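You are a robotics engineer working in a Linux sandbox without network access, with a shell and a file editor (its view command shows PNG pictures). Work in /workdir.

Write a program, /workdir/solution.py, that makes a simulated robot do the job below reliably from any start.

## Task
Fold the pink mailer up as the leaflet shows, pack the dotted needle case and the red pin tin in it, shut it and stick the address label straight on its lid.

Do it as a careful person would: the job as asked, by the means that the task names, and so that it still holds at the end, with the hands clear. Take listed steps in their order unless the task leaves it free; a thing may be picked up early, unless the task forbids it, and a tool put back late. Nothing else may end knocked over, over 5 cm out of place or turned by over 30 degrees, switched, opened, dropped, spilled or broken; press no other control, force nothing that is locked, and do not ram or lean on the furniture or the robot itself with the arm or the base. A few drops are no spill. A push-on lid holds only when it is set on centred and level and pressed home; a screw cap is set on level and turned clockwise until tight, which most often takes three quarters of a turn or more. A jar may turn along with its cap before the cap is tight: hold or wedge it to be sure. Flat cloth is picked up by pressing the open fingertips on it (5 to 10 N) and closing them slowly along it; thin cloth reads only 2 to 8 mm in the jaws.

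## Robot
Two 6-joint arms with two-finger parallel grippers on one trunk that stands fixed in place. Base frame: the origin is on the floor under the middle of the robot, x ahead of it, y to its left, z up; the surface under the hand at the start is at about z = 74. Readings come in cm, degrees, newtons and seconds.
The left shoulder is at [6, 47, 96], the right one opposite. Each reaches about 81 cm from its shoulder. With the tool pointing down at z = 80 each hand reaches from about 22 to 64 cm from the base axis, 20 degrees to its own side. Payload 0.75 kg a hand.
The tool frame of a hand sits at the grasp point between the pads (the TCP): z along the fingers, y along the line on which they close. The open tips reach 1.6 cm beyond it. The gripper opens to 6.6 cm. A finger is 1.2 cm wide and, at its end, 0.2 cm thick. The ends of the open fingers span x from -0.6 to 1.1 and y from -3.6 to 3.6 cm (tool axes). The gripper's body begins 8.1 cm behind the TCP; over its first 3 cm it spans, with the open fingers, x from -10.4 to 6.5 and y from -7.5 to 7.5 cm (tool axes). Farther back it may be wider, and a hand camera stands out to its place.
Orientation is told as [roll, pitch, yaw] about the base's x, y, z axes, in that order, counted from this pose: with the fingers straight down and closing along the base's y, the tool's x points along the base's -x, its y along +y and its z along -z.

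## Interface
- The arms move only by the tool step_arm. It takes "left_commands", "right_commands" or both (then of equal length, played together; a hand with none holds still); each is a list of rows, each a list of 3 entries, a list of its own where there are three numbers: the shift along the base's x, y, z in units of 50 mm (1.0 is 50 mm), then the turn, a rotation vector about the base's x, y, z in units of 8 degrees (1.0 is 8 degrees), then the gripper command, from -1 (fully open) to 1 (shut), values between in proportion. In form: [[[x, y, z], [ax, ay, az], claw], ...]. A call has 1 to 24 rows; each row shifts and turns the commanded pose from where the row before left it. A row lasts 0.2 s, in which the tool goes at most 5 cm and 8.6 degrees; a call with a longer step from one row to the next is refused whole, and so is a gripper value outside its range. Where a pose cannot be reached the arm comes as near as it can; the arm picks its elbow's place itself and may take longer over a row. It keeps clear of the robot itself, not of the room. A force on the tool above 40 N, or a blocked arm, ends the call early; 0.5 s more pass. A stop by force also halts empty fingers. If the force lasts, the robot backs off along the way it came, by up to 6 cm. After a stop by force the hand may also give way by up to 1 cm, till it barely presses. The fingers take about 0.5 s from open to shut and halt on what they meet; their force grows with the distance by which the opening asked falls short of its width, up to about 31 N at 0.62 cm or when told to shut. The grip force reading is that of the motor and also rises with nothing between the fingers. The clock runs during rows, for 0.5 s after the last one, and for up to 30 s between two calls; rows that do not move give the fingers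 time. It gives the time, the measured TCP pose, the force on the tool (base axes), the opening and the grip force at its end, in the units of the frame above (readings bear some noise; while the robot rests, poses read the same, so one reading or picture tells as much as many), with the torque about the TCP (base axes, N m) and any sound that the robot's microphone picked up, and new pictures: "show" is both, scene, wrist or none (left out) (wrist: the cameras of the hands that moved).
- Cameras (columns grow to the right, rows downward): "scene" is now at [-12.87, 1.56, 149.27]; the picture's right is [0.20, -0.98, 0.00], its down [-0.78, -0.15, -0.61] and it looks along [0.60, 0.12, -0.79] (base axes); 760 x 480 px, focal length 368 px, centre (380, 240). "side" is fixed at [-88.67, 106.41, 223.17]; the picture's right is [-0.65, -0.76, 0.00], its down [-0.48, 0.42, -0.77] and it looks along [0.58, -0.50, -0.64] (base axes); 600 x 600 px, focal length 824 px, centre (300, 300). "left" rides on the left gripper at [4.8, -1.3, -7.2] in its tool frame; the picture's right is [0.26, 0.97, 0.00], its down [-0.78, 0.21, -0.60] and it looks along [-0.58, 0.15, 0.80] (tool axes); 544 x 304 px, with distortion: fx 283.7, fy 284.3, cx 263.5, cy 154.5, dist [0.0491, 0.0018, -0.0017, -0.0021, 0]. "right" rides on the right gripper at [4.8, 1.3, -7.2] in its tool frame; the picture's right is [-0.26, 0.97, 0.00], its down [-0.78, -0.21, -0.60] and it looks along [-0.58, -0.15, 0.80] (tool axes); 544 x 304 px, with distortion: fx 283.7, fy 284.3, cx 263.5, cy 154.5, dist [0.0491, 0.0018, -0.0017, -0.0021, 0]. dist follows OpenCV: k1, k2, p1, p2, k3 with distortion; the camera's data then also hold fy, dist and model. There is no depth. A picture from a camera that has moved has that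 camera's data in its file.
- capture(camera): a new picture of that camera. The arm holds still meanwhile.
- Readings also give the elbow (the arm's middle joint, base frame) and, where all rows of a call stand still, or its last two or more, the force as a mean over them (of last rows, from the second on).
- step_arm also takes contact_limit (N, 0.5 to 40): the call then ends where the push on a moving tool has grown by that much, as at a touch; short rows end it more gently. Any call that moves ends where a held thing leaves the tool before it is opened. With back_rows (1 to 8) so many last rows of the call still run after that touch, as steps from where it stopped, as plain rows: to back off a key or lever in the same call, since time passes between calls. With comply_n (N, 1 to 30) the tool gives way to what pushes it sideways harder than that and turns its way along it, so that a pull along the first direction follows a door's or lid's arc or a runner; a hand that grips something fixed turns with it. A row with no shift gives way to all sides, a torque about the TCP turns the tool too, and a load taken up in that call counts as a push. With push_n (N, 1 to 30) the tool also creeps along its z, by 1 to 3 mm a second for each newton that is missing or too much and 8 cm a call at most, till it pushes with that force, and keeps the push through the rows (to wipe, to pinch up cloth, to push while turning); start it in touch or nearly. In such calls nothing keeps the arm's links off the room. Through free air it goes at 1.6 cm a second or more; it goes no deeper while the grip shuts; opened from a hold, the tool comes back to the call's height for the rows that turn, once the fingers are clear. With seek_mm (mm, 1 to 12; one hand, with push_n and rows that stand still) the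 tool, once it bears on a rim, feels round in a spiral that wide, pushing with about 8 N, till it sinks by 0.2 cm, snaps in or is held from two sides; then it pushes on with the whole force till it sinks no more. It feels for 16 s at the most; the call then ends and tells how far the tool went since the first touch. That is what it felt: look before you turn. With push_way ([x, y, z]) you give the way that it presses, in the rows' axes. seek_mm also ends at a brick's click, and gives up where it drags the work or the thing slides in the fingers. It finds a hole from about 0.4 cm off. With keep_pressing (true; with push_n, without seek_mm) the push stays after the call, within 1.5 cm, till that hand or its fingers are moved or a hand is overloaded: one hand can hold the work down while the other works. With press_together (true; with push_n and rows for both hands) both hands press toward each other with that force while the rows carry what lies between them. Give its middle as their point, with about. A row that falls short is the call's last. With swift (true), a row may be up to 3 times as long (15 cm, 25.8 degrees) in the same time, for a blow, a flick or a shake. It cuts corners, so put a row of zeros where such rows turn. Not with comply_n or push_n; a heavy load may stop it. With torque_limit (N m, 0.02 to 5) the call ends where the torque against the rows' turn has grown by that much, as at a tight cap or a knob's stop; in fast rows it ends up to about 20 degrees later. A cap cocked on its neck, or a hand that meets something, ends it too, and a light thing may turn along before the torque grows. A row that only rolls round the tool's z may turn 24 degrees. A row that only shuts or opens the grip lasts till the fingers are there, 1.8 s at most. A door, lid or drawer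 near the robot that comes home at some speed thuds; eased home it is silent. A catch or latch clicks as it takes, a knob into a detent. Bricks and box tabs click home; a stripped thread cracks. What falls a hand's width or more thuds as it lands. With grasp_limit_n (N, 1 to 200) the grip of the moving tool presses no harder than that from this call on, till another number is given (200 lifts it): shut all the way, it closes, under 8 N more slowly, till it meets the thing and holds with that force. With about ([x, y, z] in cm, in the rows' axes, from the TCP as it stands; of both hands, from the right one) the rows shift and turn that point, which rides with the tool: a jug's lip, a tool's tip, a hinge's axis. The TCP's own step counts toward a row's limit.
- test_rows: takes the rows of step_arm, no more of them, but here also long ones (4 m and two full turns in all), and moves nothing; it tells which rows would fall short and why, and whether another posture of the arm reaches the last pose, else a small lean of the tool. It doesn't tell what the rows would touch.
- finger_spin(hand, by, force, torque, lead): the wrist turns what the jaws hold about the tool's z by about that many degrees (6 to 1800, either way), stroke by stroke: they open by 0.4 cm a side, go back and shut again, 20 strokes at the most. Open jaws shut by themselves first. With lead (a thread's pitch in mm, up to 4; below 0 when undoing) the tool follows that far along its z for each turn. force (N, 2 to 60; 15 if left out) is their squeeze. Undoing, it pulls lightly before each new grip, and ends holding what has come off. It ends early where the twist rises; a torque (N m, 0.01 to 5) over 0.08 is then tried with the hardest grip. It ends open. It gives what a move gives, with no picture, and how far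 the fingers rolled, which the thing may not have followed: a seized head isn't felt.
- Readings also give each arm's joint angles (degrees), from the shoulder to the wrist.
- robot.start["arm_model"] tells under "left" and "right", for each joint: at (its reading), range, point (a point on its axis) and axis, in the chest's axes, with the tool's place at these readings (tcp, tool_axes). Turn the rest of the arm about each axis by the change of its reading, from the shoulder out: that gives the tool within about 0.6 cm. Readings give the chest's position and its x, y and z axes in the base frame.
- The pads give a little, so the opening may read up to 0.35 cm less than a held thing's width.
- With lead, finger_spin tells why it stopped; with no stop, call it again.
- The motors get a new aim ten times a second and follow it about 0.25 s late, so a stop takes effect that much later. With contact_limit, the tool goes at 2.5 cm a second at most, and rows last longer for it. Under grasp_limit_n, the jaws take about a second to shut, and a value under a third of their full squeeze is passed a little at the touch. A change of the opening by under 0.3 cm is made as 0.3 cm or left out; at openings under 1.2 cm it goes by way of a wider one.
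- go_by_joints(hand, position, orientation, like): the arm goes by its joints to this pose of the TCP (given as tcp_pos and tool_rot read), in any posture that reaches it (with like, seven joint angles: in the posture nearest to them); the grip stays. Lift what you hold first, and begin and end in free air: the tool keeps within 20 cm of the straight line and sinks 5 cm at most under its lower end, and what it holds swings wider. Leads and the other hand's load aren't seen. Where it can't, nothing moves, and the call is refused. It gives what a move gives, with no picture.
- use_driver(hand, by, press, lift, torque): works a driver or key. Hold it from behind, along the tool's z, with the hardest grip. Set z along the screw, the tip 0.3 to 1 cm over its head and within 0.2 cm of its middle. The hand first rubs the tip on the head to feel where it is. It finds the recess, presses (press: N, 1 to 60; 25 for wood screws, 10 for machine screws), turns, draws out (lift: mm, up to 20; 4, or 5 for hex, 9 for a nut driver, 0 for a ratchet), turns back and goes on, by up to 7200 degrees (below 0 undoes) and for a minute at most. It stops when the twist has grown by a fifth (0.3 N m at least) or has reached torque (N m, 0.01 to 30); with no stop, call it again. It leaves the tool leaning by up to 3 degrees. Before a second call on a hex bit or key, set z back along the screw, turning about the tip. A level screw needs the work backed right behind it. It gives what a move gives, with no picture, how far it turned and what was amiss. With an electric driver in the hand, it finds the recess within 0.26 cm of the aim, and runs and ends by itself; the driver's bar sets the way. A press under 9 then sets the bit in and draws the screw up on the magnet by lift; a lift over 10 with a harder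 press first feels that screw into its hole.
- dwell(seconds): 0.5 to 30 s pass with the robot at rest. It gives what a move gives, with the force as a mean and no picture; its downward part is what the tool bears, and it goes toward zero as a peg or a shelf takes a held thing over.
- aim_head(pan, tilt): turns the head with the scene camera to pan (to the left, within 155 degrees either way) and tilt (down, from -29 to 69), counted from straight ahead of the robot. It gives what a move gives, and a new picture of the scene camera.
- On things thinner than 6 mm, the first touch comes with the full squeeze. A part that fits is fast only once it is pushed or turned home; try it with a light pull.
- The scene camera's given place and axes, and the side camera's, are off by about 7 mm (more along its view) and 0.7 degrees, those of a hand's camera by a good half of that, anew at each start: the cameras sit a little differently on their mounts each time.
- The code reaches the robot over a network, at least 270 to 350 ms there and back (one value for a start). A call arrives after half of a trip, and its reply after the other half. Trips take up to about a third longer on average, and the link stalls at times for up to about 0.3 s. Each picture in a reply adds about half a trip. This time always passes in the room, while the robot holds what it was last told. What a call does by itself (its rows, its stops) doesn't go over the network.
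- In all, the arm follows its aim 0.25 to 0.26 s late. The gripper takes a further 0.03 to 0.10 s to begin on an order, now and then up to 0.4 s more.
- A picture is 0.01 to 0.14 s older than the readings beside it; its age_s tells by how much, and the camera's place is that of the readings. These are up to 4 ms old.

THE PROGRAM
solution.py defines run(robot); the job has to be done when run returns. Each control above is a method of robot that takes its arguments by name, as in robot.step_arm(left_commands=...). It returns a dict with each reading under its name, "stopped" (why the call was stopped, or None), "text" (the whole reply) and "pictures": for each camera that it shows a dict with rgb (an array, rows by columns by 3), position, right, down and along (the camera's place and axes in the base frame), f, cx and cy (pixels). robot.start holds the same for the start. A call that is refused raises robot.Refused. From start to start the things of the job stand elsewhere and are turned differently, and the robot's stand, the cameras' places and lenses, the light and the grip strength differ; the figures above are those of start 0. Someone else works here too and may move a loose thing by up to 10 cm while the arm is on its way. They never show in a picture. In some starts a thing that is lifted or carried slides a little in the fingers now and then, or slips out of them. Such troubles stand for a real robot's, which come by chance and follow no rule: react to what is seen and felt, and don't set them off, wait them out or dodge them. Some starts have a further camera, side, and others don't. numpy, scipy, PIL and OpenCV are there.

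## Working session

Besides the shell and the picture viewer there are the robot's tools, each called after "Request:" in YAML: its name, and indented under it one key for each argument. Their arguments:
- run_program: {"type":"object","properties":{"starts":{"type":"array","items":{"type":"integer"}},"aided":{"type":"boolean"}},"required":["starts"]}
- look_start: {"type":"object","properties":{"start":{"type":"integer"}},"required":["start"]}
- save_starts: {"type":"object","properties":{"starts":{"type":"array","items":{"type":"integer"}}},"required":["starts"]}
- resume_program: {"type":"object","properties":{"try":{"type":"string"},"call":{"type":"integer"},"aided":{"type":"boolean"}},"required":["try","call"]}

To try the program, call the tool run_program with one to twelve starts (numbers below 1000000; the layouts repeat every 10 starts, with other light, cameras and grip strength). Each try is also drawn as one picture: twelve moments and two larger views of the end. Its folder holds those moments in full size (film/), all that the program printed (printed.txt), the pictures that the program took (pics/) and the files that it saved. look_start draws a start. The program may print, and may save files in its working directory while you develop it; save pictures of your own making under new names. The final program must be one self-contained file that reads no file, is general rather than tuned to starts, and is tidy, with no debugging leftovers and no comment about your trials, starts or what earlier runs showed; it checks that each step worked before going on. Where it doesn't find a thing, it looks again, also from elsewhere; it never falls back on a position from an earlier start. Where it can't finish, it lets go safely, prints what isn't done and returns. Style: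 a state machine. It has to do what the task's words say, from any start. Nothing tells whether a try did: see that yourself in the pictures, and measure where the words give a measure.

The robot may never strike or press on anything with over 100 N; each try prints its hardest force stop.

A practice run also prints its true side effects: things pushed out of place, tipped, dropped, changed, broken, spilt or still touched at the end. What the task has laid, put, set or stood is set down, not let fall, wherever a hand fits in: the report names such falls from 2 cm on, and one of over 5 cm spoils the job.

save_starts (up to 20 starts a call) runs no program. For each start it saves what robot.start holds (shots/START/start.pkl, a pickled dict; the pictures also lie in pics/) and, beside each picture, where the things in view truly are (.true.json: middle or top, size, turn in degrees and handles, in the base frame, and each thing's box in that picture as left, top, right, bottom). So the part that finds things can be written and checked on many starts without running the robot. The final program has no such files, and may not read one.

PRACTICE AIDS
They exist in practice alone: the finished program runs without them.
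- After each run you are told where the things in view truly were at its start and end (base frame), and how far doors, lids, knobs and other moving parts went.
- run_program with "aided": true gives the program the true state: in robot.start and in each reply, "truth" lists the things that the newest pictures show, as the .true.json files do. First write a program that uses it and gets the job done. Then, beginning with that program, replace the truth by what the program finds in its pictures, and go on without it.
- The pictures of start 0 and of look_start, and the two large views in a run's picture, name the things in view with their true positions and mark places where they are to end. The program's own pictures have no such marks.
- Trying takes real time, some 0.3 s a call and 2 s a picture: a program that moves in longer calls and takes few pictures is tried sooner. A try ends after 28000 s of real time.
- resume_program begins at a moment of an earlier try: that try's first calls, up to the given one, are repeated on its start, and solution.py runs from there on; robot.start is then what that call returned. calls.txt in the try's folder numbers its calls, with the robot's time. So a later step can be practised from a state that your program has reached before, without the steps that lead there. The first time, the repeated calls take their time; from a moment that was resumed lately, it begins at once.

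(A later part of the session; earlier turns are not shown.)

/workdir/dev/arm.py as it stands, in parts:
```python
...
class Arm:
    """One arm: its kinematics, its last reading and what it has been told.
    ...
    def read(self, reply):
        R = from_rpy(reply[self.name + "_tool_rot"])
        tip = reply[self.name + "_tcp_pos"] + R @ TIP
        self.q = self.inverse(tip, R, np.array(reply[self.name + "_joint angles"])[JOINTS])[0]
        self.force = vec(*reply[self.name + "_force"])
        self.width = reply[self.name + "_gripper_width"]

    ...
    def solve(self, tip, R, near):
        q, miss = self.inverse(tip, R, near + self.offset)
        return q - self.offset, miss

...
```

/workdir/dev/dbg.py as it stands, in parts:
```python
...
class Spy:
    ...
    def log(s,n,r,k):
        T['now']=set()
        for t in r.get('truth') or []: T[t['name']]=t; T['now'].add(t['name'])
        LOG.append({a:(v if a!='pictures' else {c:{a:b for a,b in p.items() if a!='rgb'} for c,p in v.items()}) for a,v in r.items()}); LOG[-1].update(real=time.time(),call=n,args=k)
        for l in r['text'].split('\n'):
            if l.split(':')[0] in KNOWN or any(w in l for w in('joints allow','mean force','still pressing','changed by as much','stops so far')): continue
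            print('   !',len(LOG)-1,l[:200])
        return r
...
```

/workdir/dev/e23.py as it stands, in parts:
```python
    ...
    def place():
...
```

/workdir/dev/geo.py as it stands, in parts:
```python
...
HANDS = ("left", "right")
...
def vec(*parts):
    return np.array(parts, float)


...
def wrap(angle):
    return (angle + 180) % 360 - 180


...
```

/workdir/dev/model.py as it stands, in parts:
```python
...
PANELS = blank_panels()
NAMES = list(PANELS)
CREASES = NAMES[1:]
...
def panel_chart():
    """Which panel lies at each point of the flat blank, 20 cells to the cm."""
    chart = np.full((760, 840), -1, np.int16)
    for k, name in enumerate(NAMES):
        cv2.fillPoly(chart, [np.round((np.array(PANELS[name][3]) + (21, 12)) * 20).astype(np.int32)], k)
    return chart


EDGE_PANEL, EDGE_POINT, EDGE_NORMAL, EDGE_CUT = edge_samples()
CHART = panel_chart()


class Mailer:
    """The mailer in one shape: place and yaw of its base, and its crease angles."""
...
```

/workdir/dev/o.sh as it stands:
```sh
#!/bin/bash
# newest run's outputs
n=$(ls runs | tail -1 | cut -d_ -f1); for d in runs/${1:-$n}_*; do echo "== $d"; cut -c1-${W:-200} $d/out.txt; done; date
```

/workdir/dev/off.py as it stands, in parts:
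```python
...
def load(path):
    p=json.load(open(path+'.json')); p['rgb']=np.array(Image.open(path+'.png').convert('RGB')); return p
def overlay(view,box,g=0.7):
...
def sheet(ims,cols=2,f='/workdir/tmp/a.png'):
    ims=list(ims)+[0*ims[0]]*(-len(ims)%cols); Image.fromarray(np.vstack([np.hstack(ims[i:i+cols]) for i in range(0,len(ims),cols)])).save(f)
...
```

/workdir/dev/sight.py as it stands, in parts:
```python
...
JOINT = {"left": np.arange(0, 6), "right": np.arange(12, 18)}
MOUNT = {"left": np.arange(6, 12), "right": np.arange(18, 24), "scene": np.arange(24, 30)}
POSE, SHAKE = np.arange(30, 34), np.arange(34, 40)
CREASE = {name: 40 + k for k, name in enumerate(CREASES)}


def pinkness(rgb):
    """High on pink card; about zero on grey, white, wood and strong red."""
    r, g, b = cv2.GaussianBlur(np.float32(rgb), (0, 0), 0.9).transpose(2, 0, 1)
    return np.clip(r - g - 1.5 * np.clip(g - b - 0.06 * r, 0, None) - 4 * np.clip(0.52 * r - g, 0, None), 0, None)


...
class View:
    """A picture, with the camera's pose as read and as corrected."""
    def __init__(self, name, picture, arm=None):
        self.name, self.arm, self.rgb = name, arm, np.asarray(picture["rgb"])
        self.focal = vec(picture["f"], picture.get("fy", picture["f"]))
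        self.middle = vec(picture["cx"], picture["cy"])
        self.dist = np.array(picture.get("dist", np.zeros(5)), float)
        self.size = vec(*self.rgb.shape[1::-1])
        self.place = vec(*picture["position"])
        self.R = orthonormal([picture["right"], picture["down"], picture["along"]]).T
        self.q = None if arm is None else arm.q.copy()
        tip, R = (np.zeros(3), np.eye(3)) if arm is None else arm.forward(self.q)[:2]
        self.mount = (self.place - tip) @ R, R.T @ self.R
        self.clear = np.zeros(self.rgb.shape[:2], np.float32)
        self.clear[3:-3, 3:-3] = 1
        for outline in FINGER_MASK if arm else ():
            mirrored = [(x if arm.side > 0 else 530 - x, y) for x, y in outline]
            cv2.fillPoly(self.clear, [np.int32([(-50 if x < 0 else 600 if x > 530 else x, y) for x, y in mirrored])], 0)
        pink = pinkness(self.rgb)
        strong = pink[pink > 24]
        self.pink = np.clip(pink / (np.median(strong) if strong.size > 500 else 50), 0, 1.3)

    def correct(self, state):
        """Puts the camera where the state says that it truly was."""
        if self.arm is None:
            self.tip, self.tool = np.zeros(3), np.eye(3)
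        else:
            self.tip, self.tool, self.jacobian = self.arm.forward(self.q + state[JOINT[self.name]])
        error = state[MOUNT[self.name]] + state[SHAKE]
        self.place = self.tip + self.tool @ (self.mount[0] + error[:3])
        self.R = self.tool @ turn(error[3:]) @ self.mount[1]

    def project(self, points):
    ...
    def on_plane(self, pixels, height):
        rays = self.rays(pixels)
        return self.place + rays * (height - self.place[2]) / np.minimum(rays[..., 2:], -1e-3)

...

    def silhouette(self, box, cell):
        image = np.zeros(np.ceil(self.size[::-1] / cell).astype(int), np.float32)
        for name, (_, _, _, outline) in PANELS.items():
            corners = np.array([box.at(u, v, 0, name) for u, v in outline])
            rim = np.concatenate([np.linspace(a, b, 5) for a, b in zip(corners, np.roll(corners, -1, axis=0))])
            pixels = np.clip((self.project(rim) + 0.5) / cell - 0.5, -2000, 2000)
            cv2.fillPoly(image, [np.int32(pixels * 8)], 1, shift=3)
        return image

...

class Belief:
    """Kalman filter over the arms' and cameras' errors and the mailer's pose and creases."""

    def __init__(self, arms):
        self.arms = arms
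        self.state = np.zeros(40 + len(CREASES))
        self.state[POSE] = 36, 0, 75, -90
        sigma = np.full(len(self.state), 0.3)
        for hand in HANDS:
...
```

```bash
cd /workdir; W=230 dev/o.sh | grep -v "^\(left\|right\) " | sed 's/np.float64//g' | head -120; grep "\[[a-z_]*:\|== " tmp/dry.txt | grep -v "raise_side\|roll_side\|press\|bend_back" | cut -c1-200
```

```text
== runs/030_start1
model head 0.9966666666666667 [  34.66   -0.06   75.03 -115.67]
## stage 0
  lift ('back ear', -1) 42 -0.34 | M[34.7, 0.2, 75.0]-115/0 
   tilt -16 5.95 5.84 [ 0.4  5.9 22.7] | M[34.7, 0.2, 75.0]-115/0 LBE=23
   tilt -42 5.95 5.35 [ 0.1  7.8 24.1] | M[34.7, 0.2, 75.0]-115/0 LBE=55
  take 0.21 | M[34.2, -0.5, 75.1]-117/0 LBE=79
look [1. 1.] | M[35.4, -0.8, 75.1]-90/0 LBE=46
     n 26 t 94 [35.38 -0.67 74.9 ] -90.0 {'Lbe': 37}
## stage 1
  lift front 42 -0.34 | M[35.4, -0.8, 75.1]-90/0 LBE=46
   tilt -16 6.19 6.12 [-7.6 -9.  27.6] | M[36.5, -0.8, 75.0]-89/0 FW=21
   tilt -42 6.19 5.77 [-5.4 -7.  26.9] | M[36.5, -0.8, 75.0]-89/0 FW=49
   ! 34 stopped in row 2 (right hand): the force on the tool passed its limit at 40 N (the readings are from after the stop); the commanded pose is now the measured one
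  lift ('inner', 1) 42 0.0 | M[36.7, -0.8, 75.0]-88/0 FW=16
   tilt -16 5.32 0.45 [3.3 2.6 4.2] | M[38.1, -4.3, 75.0]-95/0 FW=16
look [0.02 0.02] | M[38.1, -4.2, 75.0]-95/0 FW=16 LBE=45
     n 41 t 152 [35.7  -0.34 74.9 ] -90.0 {'front': 19, 'Ri': 80, 'Lbe': 37}
  lift ('inner', -1) 42 0.0 | M[38.1, -4.2, 75.0]-95/0 FW=16 LBE=45
   tilt -16 3.18 0.0 [ 3.2 -6.7 14.3] | M[37.5, -3.3, 75.0]-95/0 FW=16 LBE=45
look [0.   0.05] | M[37.6, -3.4, 75.0]-95/0 FW=16 LBE=45
     n 49 t 182 [35.7  -0.57 74.9 ] -90.0 {'front': 19, 'Ri': 80, 'Li': 80, 'Lbe': 37}
look [0.   0.05] | M[37.6, -3.4, 75.0]-95/0 FW=16 LBE=45
     n 51 t 186 [35.7  -0.57 74.9 ] -90.0 {'front': 19, 'Ri': 80, 'Li': 80, 'Lbe': 37}
## stage 2
   front [0.53 1.75 0.27] [ 0.2  0.  -2.5] | M[37.8, -3.7, 75.1]-95/1 FW=16 LBE=45
   front [ 1.44  2.08 -0.36] [0.  0.2 0.6] | M[37.8, -3.7, 75.1]-95/1 FW=16 LBE=45
   front [ 1.72  1.71 -0.97] [-0.5 -1.1  1.6] | M[37.8, -3.7, 75.1]-95/1 FW=16 LBE=45
   front [ 1.55  0.53 -1.01] [ -6.2 -10.7  17. ] | M[37.8, -3.7, 75.0]-95/0 FW=16 LBE=45
look [0. 0.] | M[37.8, -3.7, 75.1]-95/0 FW=16 LBE=45
     n 62 t 218 [35.7  -0.57 74.9 ] -90.0 {'front': 86, 'Ri': 80, 'Li': 80, 'Lbe': 37}
## stage 3
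  pinch 0.0 | M[37.8, -3.7, 75.1]-95/0 LBE=45
look [0. 0.] | M[37.8, -3.7, 75.1]-95/0 FW=16 LBE=45
     n 66 t 230 [35.7  -0.57 74.9 ] -90.0 {'front': 86, 'back': 82, 'lid': -3, 'Ri': 80, 'Li': 80}
## stage 4
   ear [ 0.25 -0.71 -0.03] [ 2.2 -1.8 -2.2] | M[37.8, -3.7, 75.0]-95/0 FW=16 LBE=45
   ear [-0.18  0.73  0.22] [-1.4  1.6  1.7] | M[37.8, -3.7, 75.0]-95/0 FW=16 LBE=45
   ear [0.25 0.05 0.16] [-2.2  2.4  1.1] | M[37.8, -3.8, 75.0]-95/0 FW=16
   ear [ 0.62 -1.28 -0.27] [-0.8  2.6  0.8] | M[37.8, -3.8, 75.0]-95/0 FW=16
look [0. 0.] | M[37.8, -3.8, 75.0]-95/0 FW=16 LBE=45
     n 79 t 278 [35.7  -0.57 74.9 ] -90.0 {'front': 86, 'back': 82, 'lid': -3, 'Ri': 80, 'Li': 80, 'Lfe': 75, 'Lbe': 75}
## stage 5
   ear [-0.33 -0.54 -0.01] [ 2.4  1.4 -1.7] | M[37.8, -3.8, 75.0]-95/0 FW=16
   ear [0.29 0.76 0.1 ] [-1.8 -1.9  0.4] | M[37.8, -3.8, 75.0]-95/0 FW=16 LBE=45
   ear [-0.23 -0.11  0.08] [-0.7 -1.9  0.2] | M[37.7, -3.7, 75.0]-95/0 FW=16 LBE=45
   ear [-0.61 -1.26 -0.18] [-2.4 -1.6  1.8] | M[37.7, -3.7, 75.0]-95/0 FW=16 LBE=45
look [0. 0.] | M[37.7, -3.7, 75.0]-95/0 FW=16 LBE=45
     n 92 t 326 [35.7  -0.57 74.9 ] -90.0 {'front': 86, 'back': 82, 'lid': -3, 'Ri': 80, 'Rfe': 75, 'Rbe': 75, 'Li': 80, 'Lfe': 75, 'Lbe': 75}
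## stage 6
   raise [ 0.35 -0.4  -0.16] [ 1.4 -2.6 -1.6] | M[37.7, -3.7, 75.0]-95/0 FW=16
   raise [ 0.09 -0.29 -0.3 ] [-1.5  2.4  1.1] | M[37.7, -3.7, 75.0]-95/0 FW=16 LBE=45
   over [ 0.2  -0.48 -0.39] [-2.5  1.5  0.3] 4.97 | M[37.7, -3.7, 75.0]-95/0 FW=16 LBE=45
   over [-0.29 -0.3  -0.66] [-1.7  1.5  1.1] 5.08 | M[37.7, -3.7, 75.0]-95/0 FW=16 LBE=45
   over [-0.47  0.13 -0.53] [-1.6  1.8  1.2] 3.67 | M[37.7, -3.7, 75.0]-95/0 FW=16 LBE=45
   over [-0.1   0.03 -0.11] [-0.5  1.8  0.7] 1.36 | M[37.7, -3.7, 75.0]-95/0 FW=16 LBE=45
   squeezed 0.0 | M[37.7, -3.7, 75.0]-95/0 FW=16 LBE=45
   pressed 0.0 [-0.7  0.3  1.9] | M[37.7, -3.7, 75.0]-95/0 FW=16 LBE=45
look [0. 0.] | M[37.7, -3.7, 75.0]-95/0 FW=16 LBE=45
     n 111 t 380 [35.7  -0.57 74.9 ] -90.0 {'front': 86, 'back': 82, 'lid': -3, 'Ri': 80, 'Rfe': 75, 'Rbe': 75, 'Lo': 90, 'Lr': 90, 'Li': 90, 'Lfe': 90, 'Lbe': 90}
## stage 7
   raise [-0.35 -0.31 -0.1 ] [ 2.1  2.1 -1.1] | M[37.7, -3.7, 75.0]-95/0 FW=16 LBE=45
   raise [-0.18 -0.19 -0.45] [-1.3 -2.  -0.1] | M[37.7, -3.7, 75.0]-95/0 FW=16 LBE=45
   over [-0.07 -0.29 -0.39] [-2.4 -1.4  0.2] 5.04 | M[37.7, -3.7, 75.0]-95/0 FW=16 LBE=45
   over [ 0.39 -0.08 -0.73] [-1.4 -2.1  1.3] 5.14 | M[37.7, -3.7, 75.0]-95/0 FW=16 LBE=45
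   over [ 0.57  0.15 -0.48] [-0.9 -1.5  0.6] 3.64 | M[37.7, -3.6, 75.0]-95/0 FW=16 LBE=45
   over [ 0.15  0.14 -0.19] [-0.4 -2.3  0.3] 1.33 | M[37.7, -3.6, 75.0]-95/0 FW=16
   squeezed 0.0 | M[37.7, -3.6, 75.0]-95/0 FW=16
   pressed 0.0 [0.5 0.4 1.2] | M[37.7, -3.6, 75.0]-95/0 FW=16
look [0. 0.] | M[37.7, -3.6, 75.0]-95/0 FW=16 LBE=45
     n 131 t 435 [35.7  -0.57 74.9 ] -90.0 {'front': 86, 'back': 82, 'lid': -3, 'Ro': 90, 'Rr': 90, 'Ri': 90, 'Rfe': 90, 'Rbe': 90, 'Lo': 90, 'Lr': 90, 'Li': 90, 'Lfe': 90, 'Lbe': 90}
real 1210
== runs/030_start6
model head 0.8104575163398693 [ 28.76  -4.69  75.26 -91.16]
## stage 0
  lift ('back ear', -1) 26 -0.18 | M[29.6, -3.6, 75.0]-91/0 
   tilt -16 6.2 6.03 [-1.3  8.1 22.3] | M[29.6, -4.0, 75.0]-91/0 LBE=24
   tilt -26 6.2 5.88 [-2.2  9.4 23.8] | M[29.6, -4.0, 75.0]-91/0 LBE=37
  take 0.2 | M[29.6, -4.5, 75.0]-92/0 LBE=77
look [1. 1.] | M[34.7, -1.6, 75.1]-91/0 LBE=44
     n 24 t 82 [34.83 -1.75 75.16] -91.1 {'Lbe': 37}
## stage 1
  lift front 42 0.0 | M[34.7, -1.6, 75.1]-91/0 LBE=44
   tilt -16 6.3 6.2 [-6.2 -2.2 21.7] | M[35.0, -1.5, 75.0]-91/0 FW=20
   tilt -42 6.3 5.85 [-7.5 -4.4 25.2] | M[35.0, -1.5, 75.0]-91/0 FW=50
  lift ('inner', 1) 42 0.0 | M[35.5, -1.5, 75.1]-91/0 FW=20
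   tilt -16 6.1 6.05 [-2.9 -6.9 24. ] | M[35.6, -0.7, 75.0]-92/0 RIW=11 RWT=9
   tilt -42 6.1 5.83 [-2.9 -8.6 27. ] | M[35.6, -0.6, 75.0]-92/0 FW=20 RIW=41 RWT=7
  lift ('inner', -1) 42 0.0 | M[35.7, -0.2, 75.0]-92/0 LBE=44 RIW=18
   tilt -16 4.42 1.05 [ 3.4 -3.4 12.1] | M[35.4, 0.1, 75.0]-92/0 FW=20 LBE=44 RIW=18
look [0.08 0.54] | M[35.6, -0.1, 75.0]-92/0 LBE=44 RIW=18
     n 50 t 191 [35.15 -1.5  75.16] -91.1 {'front': 19, 'Ri': 47, 'Li': 78, 'Lbe': 37}
look [0.05 0.53] | M[35.6, -0.1, 75.0]-92/0 LBE=44 RIW=18
     n 52 t 195 [35.15 -1.5  75.16] -91.1 {'front': 19, 'Ri': 47, 'Li': 78, 'Lbe': 37}
## stage 2
   front [ 0.18  0.5  -0.22] [-4.8 -0.7 -3.1] | M[35.6, -0.1, 75.0]-92/0 FW=51 LBE=44
   front [ 0.34  0.6  -0.36] [-3.2  2.6  1.1] | M[35.6, -0.2, 75.0]-92/0 FW=99 LBE=44
   front [ 0.54  0.77 -0.35] [-5.3 -1.6  7.2] | M[35.6, -0.2, 75.0]-92/0 FW=136 LBE=44 LFE=-3 RFE=-2
   front [0.53 0.46 0.24] [-6.5 -9.9 25.9] | M[35.6, -0.2, 75.0]-92/0 FW=161 LBE=44 LFE=-78 RFE=-78
look [0.   0.63] | M[35.6, -0.2, 75.1]-92/0 LBE=44 LFE=-39 RFE=-39 RIW=18
     n 63 t 226 [35.3  -1.52 75.16] -91.5 {'front': 86, 'Ri': 47, 'Li': 78, 'Lbe': 37}
## stage 3
  pinch 0.2 | M[34.8, -0.1, 75.1]-97/1 BW=6 LBE=44 LFE=-39 RIW=18
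   roll [ 0.04  0.16 -0.19] [0.13 1.82 0.91] [ 3.3 -0.5 -0.8] 0.2 | M[34.2, 0.1, 75.5]-98/5 BW=80 LBE=8 LFE=-39 RIW=18
   roll [-0.22  0.62 -0.79] [ 1.27  1.91 -0.32] [ 2.3 -0.8 -1.9] 0.2 | M[33.7, 0.0, 75.1]-95/1 BW=126 FW=88 LBE=-16 LFE=-39 RIW=18
   roll [-0.11  0.68 -0.83] [ 1.52  1.98 -0.21] [ 2.5 -1.   0.6] 0.2 | M[33.6, 0.1, 75.0]-94/0 BW=137 FW=88 LBE=-21 LFE=-39 RIW=18
   roll [ 0.13  0.7  -0.56] [0.63 3.2  1.15] [ 3.1 -0.6  2.8] 0.25 | M[33.6, 0.1, 75.1]-94/0 BW=142 FW=87 LBE=-25 LFE=-39 RIW=18
   roll [ 0.41  0.77 -0.42] [0.   3.72 1.98] [ 3.  -0.6 10.7] 0.5 | M[33.5, 0.0, 75.0]-95/0 BW=142 FW=87 LBE=-20 LFE=-39 RIW=18
look [0.   0.29] | M[33.5, 0.2, 75.1]-102/0 LBE=5 LFE=-39 RBE=-3 RIW=18
     n 74 t 254 [35.3  -1.52 75.16] -91.5 {'front': 86, 'back': 82, 'lid': -3, 'Ri': 47, 'Li': 78}
## stage 4
   ear [ 0.22 -0.47  0.03] [ 2.2 -2.  -2.2] | M[33.5, 0.2, 75.0]-102/0 BW=76 LBE=91 LFE=-39 RBE=-3
   ear [-0.09  0.44  0.06] [-2.5  2.7  0.7] | M[33.5, 0.2, 75.0]-102/0 BW=60 FW=87 LBE=152 RBE=-3 RFE=-39
   ear [ 0.22 -0.49 -0.01] [-5.6  5.5  1.6] | M[33.5, 0.2, 75.0]-102/0 BW=62 FW=138 LBE=80 LFE=-7 RBE=-3 RFE=-39
   ear [ 0.79 -1.26 -0.03] [-1.2  3.   2.1] | M[33.5, 0.2, 75.0]-102/0 BW=62 FW=141 LBE=80 LFE=-20 RBE=-3 RFE=-39 RIW=18
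look [0.  0.2] | M[33.5, 0.2, 75.0]-102/0 LBE=80 LFE=-11 RBE=-3 RIW=18
     n 87 t 302 [35.3  -1.52 75.16] -91.5 {'front': 86, 'back': 82, 'lid': -3, 'Ri': 47, 'Li': 78, 'Lfe': 75, 'Lbe': 75}
## stage 5
   ear [0.38 0.22 0.02] [ 1.9 -2.4 -1.9] | M[33.5, 0.2, 75.0]-102/0 BW=81 FW=88 LBE=80 LFE=-11 RBE=14 RIW=18
   ear [ 2.14  1.58 -0.81] [ -6.  -15.6   1.3] | M[33.6, 0.3, 75.0]-101/0 BW=44 FW=88 LBE=80 LFE=-11 RBE=90
== start 6
== start 1
== start 0
    [take_flap:975] hands -0.4 @0
    [take_flap:979] hands 0.1 @1
== start 5
== start 3
== start 8
    [calibrate:792] l reach -2.5 @3
    [lift_edge:930] l tips-table 0.6 @0
    [take_flap:975] hands -0.7 @0
```

```bash
cd /workdir; grep -v "^\(left\|right\) " runs/030_start7/out.txt | sed 's/np.float64//g' | cut -c1-170 | head -44; ls runs/030_start7 runs/030_start7/pics | tr '\n' ' '
```

```text
model head 0.9967213114754099 [ 34.47   1.35  75.   -94.3 ]
## stage 0
  lift ('back ear', -1) 34 -0.34 | M[34.7, 1.0, 75.0]-95/0 
   tilt -16 5.95 5.8 [-1.6  5.2 23.2] | M[34.7, 0.4, 75.1]-94/0 LBE=23
   tilt -34 5.95 5.52 [-0.7  5.7 22.9] | M[34.7, 0.3, 75.1]-95/0 LBE=46
  take 0.22 | M[34.4, -0.9, 75.0]-95/0 LBE=74
look [1. 1.] | M[35.1, -1.5, 75.0]-91/0 LBE=44
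     n 24 t 83 [35.22 -1.88 74.98] -91.2 {'Lbe': 37}
## stage 1
  lift front 26 0.34 | M[35.1, -1.5, 75.0]-91/0 LBE=44
   tilt -16 6.2 6.11 [-6.7 -3.6 23.3] | M[35.5, -1.6, 75.0]-91/0 FW=19
   tilt -26 6.2 3.6 [-0.5  5.1 18. ] | M[35.4, -1.6, 75.0]-91/0 FW=6
look [1. 1.] | M[35.5, -1.6, 75.0]-91/0 LBE=44
     n 32 t 112 [35.64 -1.91 74.97] -90.9 {'front': 6, 'Lbe': 37}
  lift front 42 0.0 | M[35.5, -1.6, 75.0]-91/0 LBE=44
   tilt -16 6.26 6.14 [-7.4 -3.6 23.9] | M[35.8, -1.5, 75.0]-91/0 FW=26
   tilt -42 6.26 5.77 [-7.4 -6.1 26.6] | M[35.8, -1.5, 75.0]-91/0 FW=56
  lift ('inner', 1) 42 0.0 | M[36.5, -1.4, 75.0]-91/0 FW=25
   tilt -16 6.08 6.04 [-3.5 -7.1 25.6] | M[36.6, -0.7, 75.0]-91/0 FW=25 RIW=12 RWT=9
   tilt -42 6.08 5.83 [-3.  -7.4 27.9] | M[36.6, -0.5, 75.0]-91/0 FW=25 RIW=43 RWT=6
  lift ('inner', -1) 42 0.0 | M[36.7, -0.1, 75.1]-91/0 LBE=43 RIW=18
   tilt -16 5.15 0.68 [ 2.8 -2.7  9.5] | M[36.5, 0.2, 75.0]-91/0 FW=25 LBE=43 RIW=18
look [0.1 0.5] | M[36.5, 0.2, 75.0]-91/0 LBE=43 RIW=18
     n 56 t 205 [35.86 -1.96 74.97] -90.9 {'front': 19, 'Ri': 53, 'Li': 81, 'Lbe': 37}
look [0.1  0.55] | M[36.5, 0.2, 75.0]-91/0 LBE=43 RIW=18
     n 58 t 209 [35.86 -1.96 74.97] -90.9 {'front': 19, 'Ri': 53, 'Li': 81, 'Lbe': 37}
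## stage 2
   front [0.2  0.91 0.03] [-2.5  0.9 -2. ] | M[36.6, 0.0, 75.0]-91/0 FW=52 LBE=43
   front [ 0.26  0.63 -0.19] [-4.2  2.3  0.9] | M[36.6, 0.0, 75.0]-91/0 FW=94 LBE=43
   front [ 0.63  0.86 -0.42] [-3.9 -0.2  6.1] | M[36.6, 0.0, 75.0]-91/0 FW=135 LBE=43
   front [0.58 0.53 0.21] [-5.6 -8.4 23.1] | M[36.6, 0.0, 75.0]-91/0 FW=161 LBE=43 LFE=-77 RFE=-77
look [0.   0.55] | M[36.6, 0.0, 75.0]-91/0 FW=87 LBE=43 LFE=-38 RFE=-38 RIW=18
     n 69 t 241 [35.86 -1.96 74.97] -90.9 {'front': 86, 'Ri': 53, 'Li': 81, 'Lbe': 37}
## stage 3
  pinch 0.19 | M[35.6, -0.1, 75.2]-96/2 BW=6 LBE=44 LFE=-38 RIW=18
   roll [ 0.01  0.19 -0.3 ] [0.29 1.57 1.26] [ 2.6 -0.8  0.2] 0.19 | M[34.7, 0.5, 75.5]-98/3 BW=84 LBE=9 LFE=-38 RIW=18
   roll [-0.52  0.53 -1.05] [ 1.32  1.6  -0.69] [ 2.3  0.1 -0.9] 0.19 | M[34.0, 0.1, 75.1]-94/1 BW=127 FW=87 LBE=-17 LFE=-38 RIW=18
   roll [-0.46  0.62 -1.04] [ 1.59  1.94 -0.52] [ 1.8  0.2 -0.4] 0.19 | M[34.0, 0.2, 75.1]-93/0 BW=138 FW=87 LBE=-22 LFE=-38 RIW=18
   roll [-0.21  0.69 -0.78] [0.98 3.36 1.01] [1.2 0.6 3.4] 0.22 | M[34.0, 0.2, 75.1]-93/1 BW=142 FW=87 LBE=-26 LFE=-38 RIW=18
   roll [ 0.1   0.73 -0.67] [-0.2   3.84  2.08] [-0.4  1.  12.6] 0.47 | M[33.9, 0.1, 75.0]-94/0 BW=143 FW=87 LBE=-22 LFE=-38 RIW=18
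look [0.15 0.69] | M[34.4, 0.1, 75.1]-98/0 LBE=5 LFE=-38 RBE=-5 RIW=18
     n 80 t 269 [34.15 -1.88 74.97] -97.6 {'front': 86, 'back': 82, 'lid': -3, 'Ri': 52, 'Li': 81}
## stage 4
   ear [ 0.35 -0.44 -0.13] [ 2.3 -1.2 -2.1] | M[34.4, 0.1, 75.0]-98/0 FW=86 LBE=103 LFE=-38 RBE=-5 RFE=-36
runs/030_start7: calls.txt ck1_24.pkl ck2_58.pkl ck3_69.pkl ck4_80.pkl ck5_93.pkl ck6_106.pkl ck7_125.pkl ck8_145.pkl film film.png log.pkl out.txt pics printed.txt solution.py  runs/030_start7/pics: 000_left.json 000_left.png 000_right.json 000_right.png 000_scene.json 000_scene.png 000_side.json 000_side.png 002_scene.json 002_scene.png 003_left.json 003_left.png 003_right.json 003_right.png 004_left.json 004_left.png 004_right.json 004_right.png 006_left.json 006_left.png 006_right.json 006_right.png 007_left.json 007_left.png 007_right.json 007_right.png 009_left.json 009_left.png 009_right.json 009_right.png 034_left.json 034_left.png 034_right.json 034_right.png 046_left.json 046_left.png 046_right.json 046_right.png 079_left.json 079_left.png 079_right.json 079_right.png 082_left.json 082_left.png 082_right.json 082_right.png 094_left.json 094_left.png 094_right.json 094_right.png 095_left.json 095_left.png 095_right.json 095_right.png 108_left.json 108_left.png 108_right.json 108_right.png 122_left.json 122_left.png 122_right.json 122_right.png 124_left.json 124_left.png 124_right.json 124_right.png 138_left.json 138_left.png 138_right.json 138_right.png 139_left.json 139_left.png 139_right.json 139_right.png 148_scene.json 148_scene.png 149_scene.json 149_scene.png 150_scene.json 150_scene.png 155_left.json 155_left.png 155_scene.json 155_scene.png 158_left.json 158_left.png 158_right.json 158_right.png 159_left.json 159_left.png 159_right.json 159_right.png 160_scene.json 160_scene.png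 168_scene.json 168_scene.png 169_scene.json 169_scene.png 170_scene.json 170_scene.png 175_right.json 175_right.png 175_scene.json 175_scene.png 178_left.json 178_left.png 178_right.json 178_right.png 179_left.json 179_left.png 179_right.json 179_right.png 180_scene.json 180_scene.png 
```

```bash
cd /workdir; python3 - <<'E'
import pickle
L=pickle.load(open('runs/030_start7/log.pkl','rb'))
for i,r in enumerate(L):
    if r.get('pictures'): print(i,r['call'],list(r['pictures']),end='; ')
print(); print(L[24]['pictures']['left'].keys()); print(L[24].keys()); print(L[24]['text'][-600:])
E
head -5 runs/030_start7/calls.txt; cat runs/030_start7/pics/034_left.json | head -c 700
```

```text
0 start ['scene', 'right', 'left', 'side']; 2 aim_head ['scene']; 3 step_arm ['right', 'left']; 4 step_arm ['right', 'left']; 5 step_arm ['right', 'left']; 6 step_arm ['right', 'left']; 7 step_arm ['right', 'left']; 24 step_arm ['right', 'left']; 32 step_arm ['right', 'left']; 56 step_arm ['right', 'left']; 58 step_arm ['right', 'left']; 68 step_arm ['right', 'left']; 69 step_arm ['right', 'left']; 80 step_arm ['right', 'left']; 92 step_arm ['right', 'left']; 93 step_arm ['right', 'left']; 105 step_arm ['right', 'left']; 106 step_arm ['right', 'left']; 114 step_arm ['scene']; 115 step_arm ['scene']; 116 step_arm ['scene']; 121 step_arm ['scene', 'left']; 124 step_arm ['right', 'left']; 125 step_arm ['right', 'left']; 126 capture ['scene']; 134 step_arm ['scene']; 135 step_arm ['scene']; 136 step_arm ['scene']; 141 step_arm ['scene', 'right']; 144 step_arm ['right', 'left']; 145 step_arm ['right', 'left']; 146 capture ['scene']; 
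dict_keys(['position', 'right', 'down', 'along', 'f', 'cx', 'cy', 'fy', 'dist', 'model', 'age_s'])
dict_keys(['stopped', 'text', 't', 'left_tcp_pos', 'left_tool_rot', 'left_force', 'left_wrist_torque', 'left_gripper_width', 'left_gripper_force', 'left_joint angles', 'left_elbow', 'right_tcp_pos', 'right_tool_rot', 'right_force', 'right_wrist_torque', 'right_gripper_width', 'right_gripper_force', 'right_joint angles', 'right_elbow', "left joints allow a turn about the tool's z of", "right joints allow a turn about the tool's z of", 'chest position', 'chest axes', 'head pan, tilt', 'truth', 'pictures', 'real', 'call', 'args'])
.9, 5.0, 45.5, 132.0]
left_elbow: [13.52, 39.47, 124.72]
right_tcp_pos: [33.01, -19.93, 88.79]
right_tool_rot: [2.2, 15.0, -95.3]
right_force: [0.4, 0.7, 1.2]
right_wrist_torque: [-0.06, 0.01, 0.02]
right_gripper_width: 6.6
right_gripper_force: 0.1
right_joint angles: [40.5, 6.3, 0.0, 118.4, 12.8, 43.6, 127.6]
right_elbow: [13.0, -41.0, 125.19]
left joints allow a turn about the tool's z of: [300.0, -40.0]
right joints allow a turn about the tool's z of: [40.0, -300.0]
chest position: [-0.0, 0.0, 95.99]
chest axes: [[1.0, 0.0, 0.0], [0.0, 1.0, 0.0], [0.0, 0.0, 1.0]]
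head pan, tilt: [0.0, 51.9]
1 1.8 s step_arm
2 3.2 s aim_head
3 6.3 s step_arm
4 10.5 s step_arm
5 14.6 s step_arm
{"position": [33.83, 14.69, 96.92], "right": [-0.9629, -0.2658, -0.0451], "down": [-0.2595, 0.8689, 0.4214], "along": [-0.0727, 0.4175, -0.9057], "f": 283.7, "cx": 263.5, "cy": 154.5, "fy": 284.3, "dist": [0.0491, 0.0018, -0.0017, -0.0021, 0], "model": "radial", "age_s": 0.03}
```

```bash
cd /workdir; python3 - <<'E'
s=open('dev/sight.py').read()
def rep(a,b):
    global s
    assert s.count(a)==1,(a,s.count(a)); s=s.replace(a,b)
rep("""POSE, SHAKE = np.arange(30, 34), np.arange(34, 40)
CREASE = {name: 40 + k for k, name in enumerate(CREASES)}""","""SHAKE = {"left": np.arange(30, 36), "right": np.arange(36, 42), "scene": np.arange(42, 48)}
POSE, ANGLES = np.arange(48, 52), 52 + np.arange(len(CREASES))
CREASE = dict(zip(CREASES, ANGLES))""")
rep("state[MOUNT[self.name]] + state[SHAKE]","state[MOUNT[self.name]] + state[SHAKE[self.name]]")
rep("""        self.pink = np.clip(pink / (np.median(strong) if strong.size > 500 else 50), 0, 1.3)
""","""        self.pink = np.clip(pink / (np.median(strong) if strong.size > 500 else 50), 0, 1.3)
        self.cell = 4 if arm else 2
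        self.card = cv2.resize((2 * np.clip(2 * self.pink - 0.4, 0, 1) - 1) * self.clear,
                               tuple(np.int32(self.size // self.cell)), interpolation=cv2.INTER_AREA)
""")
a=s.index("    def silhouette("); b=s.index("class Belief:")
s=s[:a]+'''    def silhouette(self, box, names=NAMES):
        image = np.zeros_like(self.card)
        for name in names:
            R, t = box.frames[name]
            points = RIMS[name] @ R.T + t
            points = points[(points - self.place) @ self.R[:, 2] > 1]
            if len(points) > 2:
                pixels = np.clip((self.project(points) + 0.5) / self.cell - 0.5, -2000, 2000)
                cv2.fillPoly(image, [np.int32(pixels * 8)], 1, shift=3)
        return image

    def match(self, box, reach):
        """The shift in pixels, up to reach, at which the mailer covers the pink best, and its score."""
        shape, pad = self.silhouette(box), int(reach / self.cell)
        ring = cv2.dilate(shape, np.ones((9, 9))) - shape
        score = cv2.matchTemplate(np.pad(self.card, pad), shape - ring, cv2.TM_CCORR) / max((shape + ring).sum(), 1)
        row, column = np.unravel_index(score.argmax(), score.shape)
        return vec(column - pad, row - pad) * self.cell, float(score.max())


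class Belief:
    """Kalman filter over the arms' and cameras' errors and the mailer's pose and creases."""

    def __init__(self, arms):
        self.arms = arms
        self.state = np.zeros(ANGLES[-1] + 1)
        self.state[POSE] = 36, 0, 75, -90
        sigma = np.full(len(self.state), 0.3)
        for hand in HANDS:
            sigma[JOINT[hand]], sigma[MOUNT[hand]] = (1, 1, 1, 2.5, 2.5, 2.5), (0.4, 0.3, 0.4, 0.4, 0.4, 0.4)
        sigma[MOUNT["scene"]], sigma[POSE] = (0.7, 0.7, 0.9, 0.6, 0.6, 0.6), (3, 3, 0.5, 5)
        self.cover = np.diag(sigma ** 2)

    def copy(self):
        twin = Belief(self.arms)
        twin.state, twin.cover = self.state.copy(), self.cover.copy()
        return twin

    @staticmethod
    def shape(state):
        return Mailer(state[POSE[:3]], state[POSE[3]], state[ANGLES])

    @property
    def box(self):
        return self.shape(self.state)

    def assume(self, index, value, sigma):
        self.state[index] = value
        self.cover[index, :] = self.cover[:, index] = 0
        self.cover[index, index] = np.square(sigma)

    def expect(self, angles):
        """Takes creases to stand at {name: (angle, doubt)}; an angle of None stays as it is."""
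        for name, (angle, doubt) in angles.items():
            self.assume(CREASE[name], self.state[CREASE[name]] if angle is None else angle, doubt)

    def loosen(self, shift, twist):
        """The mailer may have moved by about this much."""
        self.cover[POSE, POSE] += np.square([shift, shift, 0, twist])

    def sigma(self, name):
        return float(np.sqrt(self.cover[CREASE[name], CREASE[name]]))

    def slopes(self, view, box, index, points, normals):
        """How far each part of the state moves each edge in the picture."""
        pixels = view.project(points)
        slope = np.stack([((view.project(points + 0.01 * e) - pixels) * normals).sum(1) for e in np.eye(3)], 1) / 0.01
        H = np.zeros((len(points), len(self.state)))

        def torque(about):
            return np.radians(np.cross(points - about, slope))

        H[:, MOUNT[view.name]] = H[:, SHAKE[view.name]] = -np.hstack([slope @ view.tool, torque(view.place) @ view.tool])
        if view.arm is not None:
            H[:, JOINT[view.name]] = -np.hstack([slope, torque(view.tip)]) @ view.jacobian
        H[:, POSE] = np.column_stack([slope, torque(box.place) @ Z])
        for name, (point, axis) in box.hinges.items():
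            carried = np.array([name in box.chains[other] for other in NAMES])[EDGE_PANEL[index]]
            H[:, CREASE[name]] = carried * (torque(point) @ axis)
        return H

    def misses(self, view, box, reach):
        """How far each edge lies from the nearest step in the picture, and the slopes of those that have one."""
        index, points, pixels, normals = view.outline(box)
        shifts = np.arange(-reach, reach + 0.1, 0.5)
        steps = view.steps(pixels, normals, shifts)
        peak = (steps >= np.roll(steps, 1, 1)) & (steps > np.roll(steps, -1, 1)) & (steps > 0.13)
        peak[:, [0, -1]] = False
        found = peak.any(1)
        best = (peak * np.minimum(steps, 0.45) / (1 + (shifts / reach) ** 2)).argmax(1)[found]
        a, b, c = (steps[found][np.arange(len(best)), best + d] for d in (-1, 0, 1))
        return (shifts[best] + 0.25 * (a - c) / (a - 2 * b + c - 1e-9),
                self.slopes(view, box, index[found], points[found], normals[found]))

    def fit(self, views, state, reaches):
        """Pulls the state onto the edges in the pictures; gives it with its covariance."""
        total = prior = np.linalg.inv(self.cover)
        for reach in reaches:
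            parts, box = [], self.shape(state)
            for view in views:
                view.correct(state)
                parts.append(self.misses(view, box, reach if view.arm else 0.5 * reach + 0.5))
            miss, H = (np.concatenate(part) for part in zip(*parts))
            step = np.zeros(len(state))
            for width in (reach, reach / 2, reach / 3, reach / 4):
                weight = 1 / (1 + ((miss - H @ step) / max(width, 1)) ** 2) ** 2 / (1 + reach / 4) ** 2
                total = prior + H.T @ (weight[:, None] * H)
                step = np.linalg.solve(total, H.T @ (weight * miss) + prior @ (self.state - state))
            state = state + step
        for view in views:
            view.correct(state)
        return state, np.linalg.inv(total)

    def matched(self, views, twist, reach):
        """The likeliest state in which the mailer, turned by twist, covers the pink in the pictures."""
        state = self.state.copy()
        state[POSE[3]] += twist
        for reach in (reach, 16):
            box, H, shifts = self.shape(state), [], []
            for view in views:
                view.correct(state)
                index, points, _, _ = view.outline(box)
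                if len(index) > 12:
                    H += [self.slopes(view, box, index, points, np.tile(e, (len(index), 1))).mean(0) for e in np.eye(2)]
                    shifts += list(view.match(box, reach)[0])
            if H:
                H = np.array(H)
                state += self.cover @ H.T @ np.linalg.solve(H @ self.cover @ H.T + 16 * np.eye(len(H)), shifts)
        return state

    def sweep(self, views, box, name):
        """The angle of one crease at which its panels fit the pictures best."""
        moving = [other for other in NAMES if name in box.chains[other]]
        panels = [NAMES.index(other) for other in moving]
        spare = [view.card * (1 - view.silhouette(box, set(NAMES) - set(moving))) for view in views]

        def score(angle):
            bent, total = box.bent({name: angle}), 0.0
            for view, pink in zip(views, spare):
                _, _, pixels, normals = view.outline(bent, panels)
                total += (np.clip(view.steps(pixels, normals, (-2, 0, 2)).max(1) / 0.3, 0, 1) - 0.35).sum()
                total += 0.1 * (view.silhouette(bent, moving) * pink).sum()
            return total - min(((angle - self.state[CREASE[name]]) / max(self.sigma(name), 4)) ** 2, 9)

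        rough = max(np.r_[np.arange(-42 if "ear" in name[0] else 0, 121, 6.0), box.angle[name]], key=score)
        return max(rough + np.arange(-4.0, 5, 2), key=score)

    @staticmethod
    def agreement(views, box, panels=None):
        return np.sum([view.agreement(box, panels) for view in views], axis=0)

    def settle(self, views, state):
        """Fits the pictures from a rough state, seeking out creases that are in doubt; gives the share that agrees."""
        state = self.fit(views, state, (18, 12, 8, 5))[0]
        for name in CREASES:
            box = self.shape(state)
            agree, count = self.agreement(views, box, [NAMES.index(name)])
            if agree < 0.5 * count - 2 or (self.sigma(name) > 4 and agree < 0.7 * count + 2):
                state[CREASE[name]] = angle = self.sweep(views, box, name)
                if abs(angle - self.state[CREASE[name]]) > 2 * self.sigma(name):
                    self.assume(CREASE[name], angle, 5)
        self.state, self.cover = self.fit(views, state, (7, 5, 4, 3, 3))
        agree, count = self.agreement(views, self.box)
        return agree / max(count, 40)

    def observe(self, views, twists=(0,), reach=50):
        """Takes in pictures of the mailer, if they fit it; gives the share of its edges that agree."""
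        for view in views:
            self.assume(SHAKE[view.name], 0, (0.06, 0.06, 0.06, 0.1, 0.1, 0.1) if view.arm else 0.02)
        best, share = self, 0.0
        for twist in twists:
            trial = self.copy()
            found = trial.settle(views, trial.matched(views, twist, reach))
            if found > share:
                best, share = trial, found
            if share > 0.88:
                break
        if share > FITS:
            self.state, self.cover = best.state, best.cover
            for arm in self.arms:
                arm.offset = self.state[JOINT[arm.name]]
        return share

    def search(self, view, span=180):
        """Finds the mailer, in the shape that it is taken to have, anywhere in the head's picture."""
        view.correct(self.state)
        state = self.state.copy()
        for span, step in ((span, 10), (9, 3)):
            tries = []
            for yaw in state[POSE[3]] + np.arange(-span, span, step):
                box = Mailer(state[POSE[:3]], yaw, state[ANGLES])
                shift, score = view.match(box, 120)
                tries.append((score, yaw, *view.on_plane(view.project(box.place) + shift, box.place[2])[:2]))
            _, yaw, x, y = max(tries)
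            state[POSE[[0, 1, 3]]] = x, y, wrap(yaw)
        self.assume(POSE[[0, 1, 3]], state[POSE[[0, 1, 3]]], (2, 2, 5))
        return self.observe([view], reach=12)
'''
rep("\n\ndef pinkness","FITS = 0.72                             # share of the mailer's edges that a picture must confirm\n\n\ndef pinkness")
open('dev/sight.py','w').write(s)
s=open('dev/model.py').read()
rep("CHART = panel_chart()\n","""CHART = panel_chart()
RIMS = {name: np.concatenate([np.linspace((*a, 0), (*b, 0), 5) for a, b in zip(outline, outline[1:] + outline[:1])])
        for name, (_, _, _, outline) in PANELS.items()}
""")
open('dev/model.py','w').write(s)
E
cat > tmp/t1.py <<'E'
exec(open('/workdir/dev/off.py').read())
import os
def short(n): return n if isinstance(n,str) else 'LR'[n[1]>0]+''.join(w[0] for w in n[0].split())
def case(run,call,ck,exp,sh=1,tw=4):
    L=pickle.load(open(f'runs/{run}/log.pkl','rb')); c=pickle.load(open(glob.glob(f'runs/{run}/ck{ck}_*.pkl')[0],'rb'))
    arms=[Arm(h,L[0]) for h in HANDS]; B=Belief(arms); m=np.r_[0:30,48:52,52:70]; o=np.r_[0:34,40:58]
    B.state[m]=c['state'][o]; B.cover[np.ix_(m,m)]=c['cover'][np.ix_(o,o)]; views=[]
    for a in arms:
        a.read(L[call]); k=sum(a.name in (r.get('pictures') or {}) for r in L[:call]); f=sorted(glob.glob(f'runs/{run}/pics/*_{a.name}.png'))[k]
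        views.append(View(a.name,load(f[:-4]),a))
    B.expect(exp); B.loosen(sh,tw); t=time.time(); s=B.observe(views,(0,-8,8)); b=B.box
    for v in views: v.correct(B.state)
    T={t['name']:t for t in L[call]['truth']}; m=T['pink mailer']
    print(run,call,round(s,2),round(time.time()-t,1),'s',b.place,round(b.yaw,1),{short(n):round(a) for n,a in b.angle.items() if abs(a)>2},'|',m['centre'],m['yaw'],{''.join(w[0] for w in n.split()[2:]):round(t['now']) for n,t in T.items() if abs(t.get('now',0))>2})
    return [overlay(v,b) for v in views]
E1={'front':(19,6),('inner',1):(19,6),('inner',-1):(4,6)}; E2={**E1,'front':(86,10)}; E3={**E2,'back':(82,10),('back ear',-1):(0,10),('back ear',1):(0,3),'lid':(-3,6)}
ims=[]
for r,cs in (('030_start7',(56,69,80)),('030_start6',(50,63,74)),('030_start1',(41,))):
    for c,e in zip(cs,(E1,E2,E3)): ims.append(case(r,c,1,e))
sheet(ims[1]+ims[2]+ims[5])
E
python3 tmp/t1.py
```

```text
Traceback (most recent call last):
  File "/workdir/tmp/t1.py", line 19, in <module>
    for c,e in zip(cs,(E1,E2,E3)): ims.append(case(r,c,1,e))
                                              ~~~~^^^^^^^^^
  File "/workdir/tmp/t1.py", line 7, in case
    B.state[m]=c['state'][o]; B.cover[np.ix_(m,m)]=c['cover'][np.ix_(o,o)]; views=[]
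               ~~~~~~~~~~^^^
IndexError: index 56 is out of bounds for axis 0 with size 56
```

```bash
cd /workdir; sed -i 's/np.r_\[0:30,48:52,52:70\]; o=np.r_\[0:34,40:58\]/np.r_[0:30,48:68]; o=np.r_[0:34,40:56]/' tmp/t1.py; python3 tmp/t1.py
```

```text
030_start7 56 1.0 0.4 s [36.68 -0.23 74.95] -90.8 {'front': 22, 'Ri': 18, 'Li': 2, 'Lbe': 37} | [36.5, 0.2, 75.0] -91.0 {'riw': 18, 'lbe': 43}
030_start7 69 0.91 0.3 s [36.78 -0.38 74.96] -90.7 {'front': 86, 'Ri': 18, 'Li': 4, 'Lbe': 37} | [36.6, 0.0, 75.0] -91.0 {'riw': 18, 'lfe': -38, 'rfe': -38, 'lbe': 43, 'fw': 87}
030_start7 80 0.87 1.4 s [34.56 -0.27 74.96] -97.7 {'front': 86, 'back': 82, 'lid': -3, 'Ri': 18, 'Li': 5} | [34.4, 0.1, 75.1] -98.0 {'riw': 18, 'lfe': -38, 'lbe': 5, 'rbe': -5}
030_start6 50 1.0 0.2 s [35.69 -0.28 75.16] -91.5 {'front': 20, 'Ri': 18, 'Li': 3, 'Lbe': 37} | [35.6, -0.1, 75.0] -92.0 {'riw': 18, 'lbe': 44}
030_start6 63 0.95 0.2 s [35.78 -0.35 75.15] -91.5 {'front': 86, 'Ri': 18, 'Li': 3, 'Lbe': 37} | [35.6, -0.2, 75.1] -92.0 {'riw': 18, 'lfe': -39, 'rfe': -39, 'lbe': 44}
030_start6 74 0.92 0.3 s [33.65  0.01 75.15] -101.6 {'front': 87, 'back': 82, 'lid': -3, 'Ri': 17, 'Li': 5} | [33.5, 0.2, 75.1] -102.0 {'lfe': -39, 'riw': 18, 'rbe': -3, 'lbe': 5}
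030_start1 41 1.0 0.2 s [38.09 -3.99 74.87] -94.3 {'front': 18, 'Ri': 17, 'Li': 3, 'Lbe': 37} | [38.1, -4.2, 75.0] -95.0 {'fw': 16, 'lbe': 45}
```

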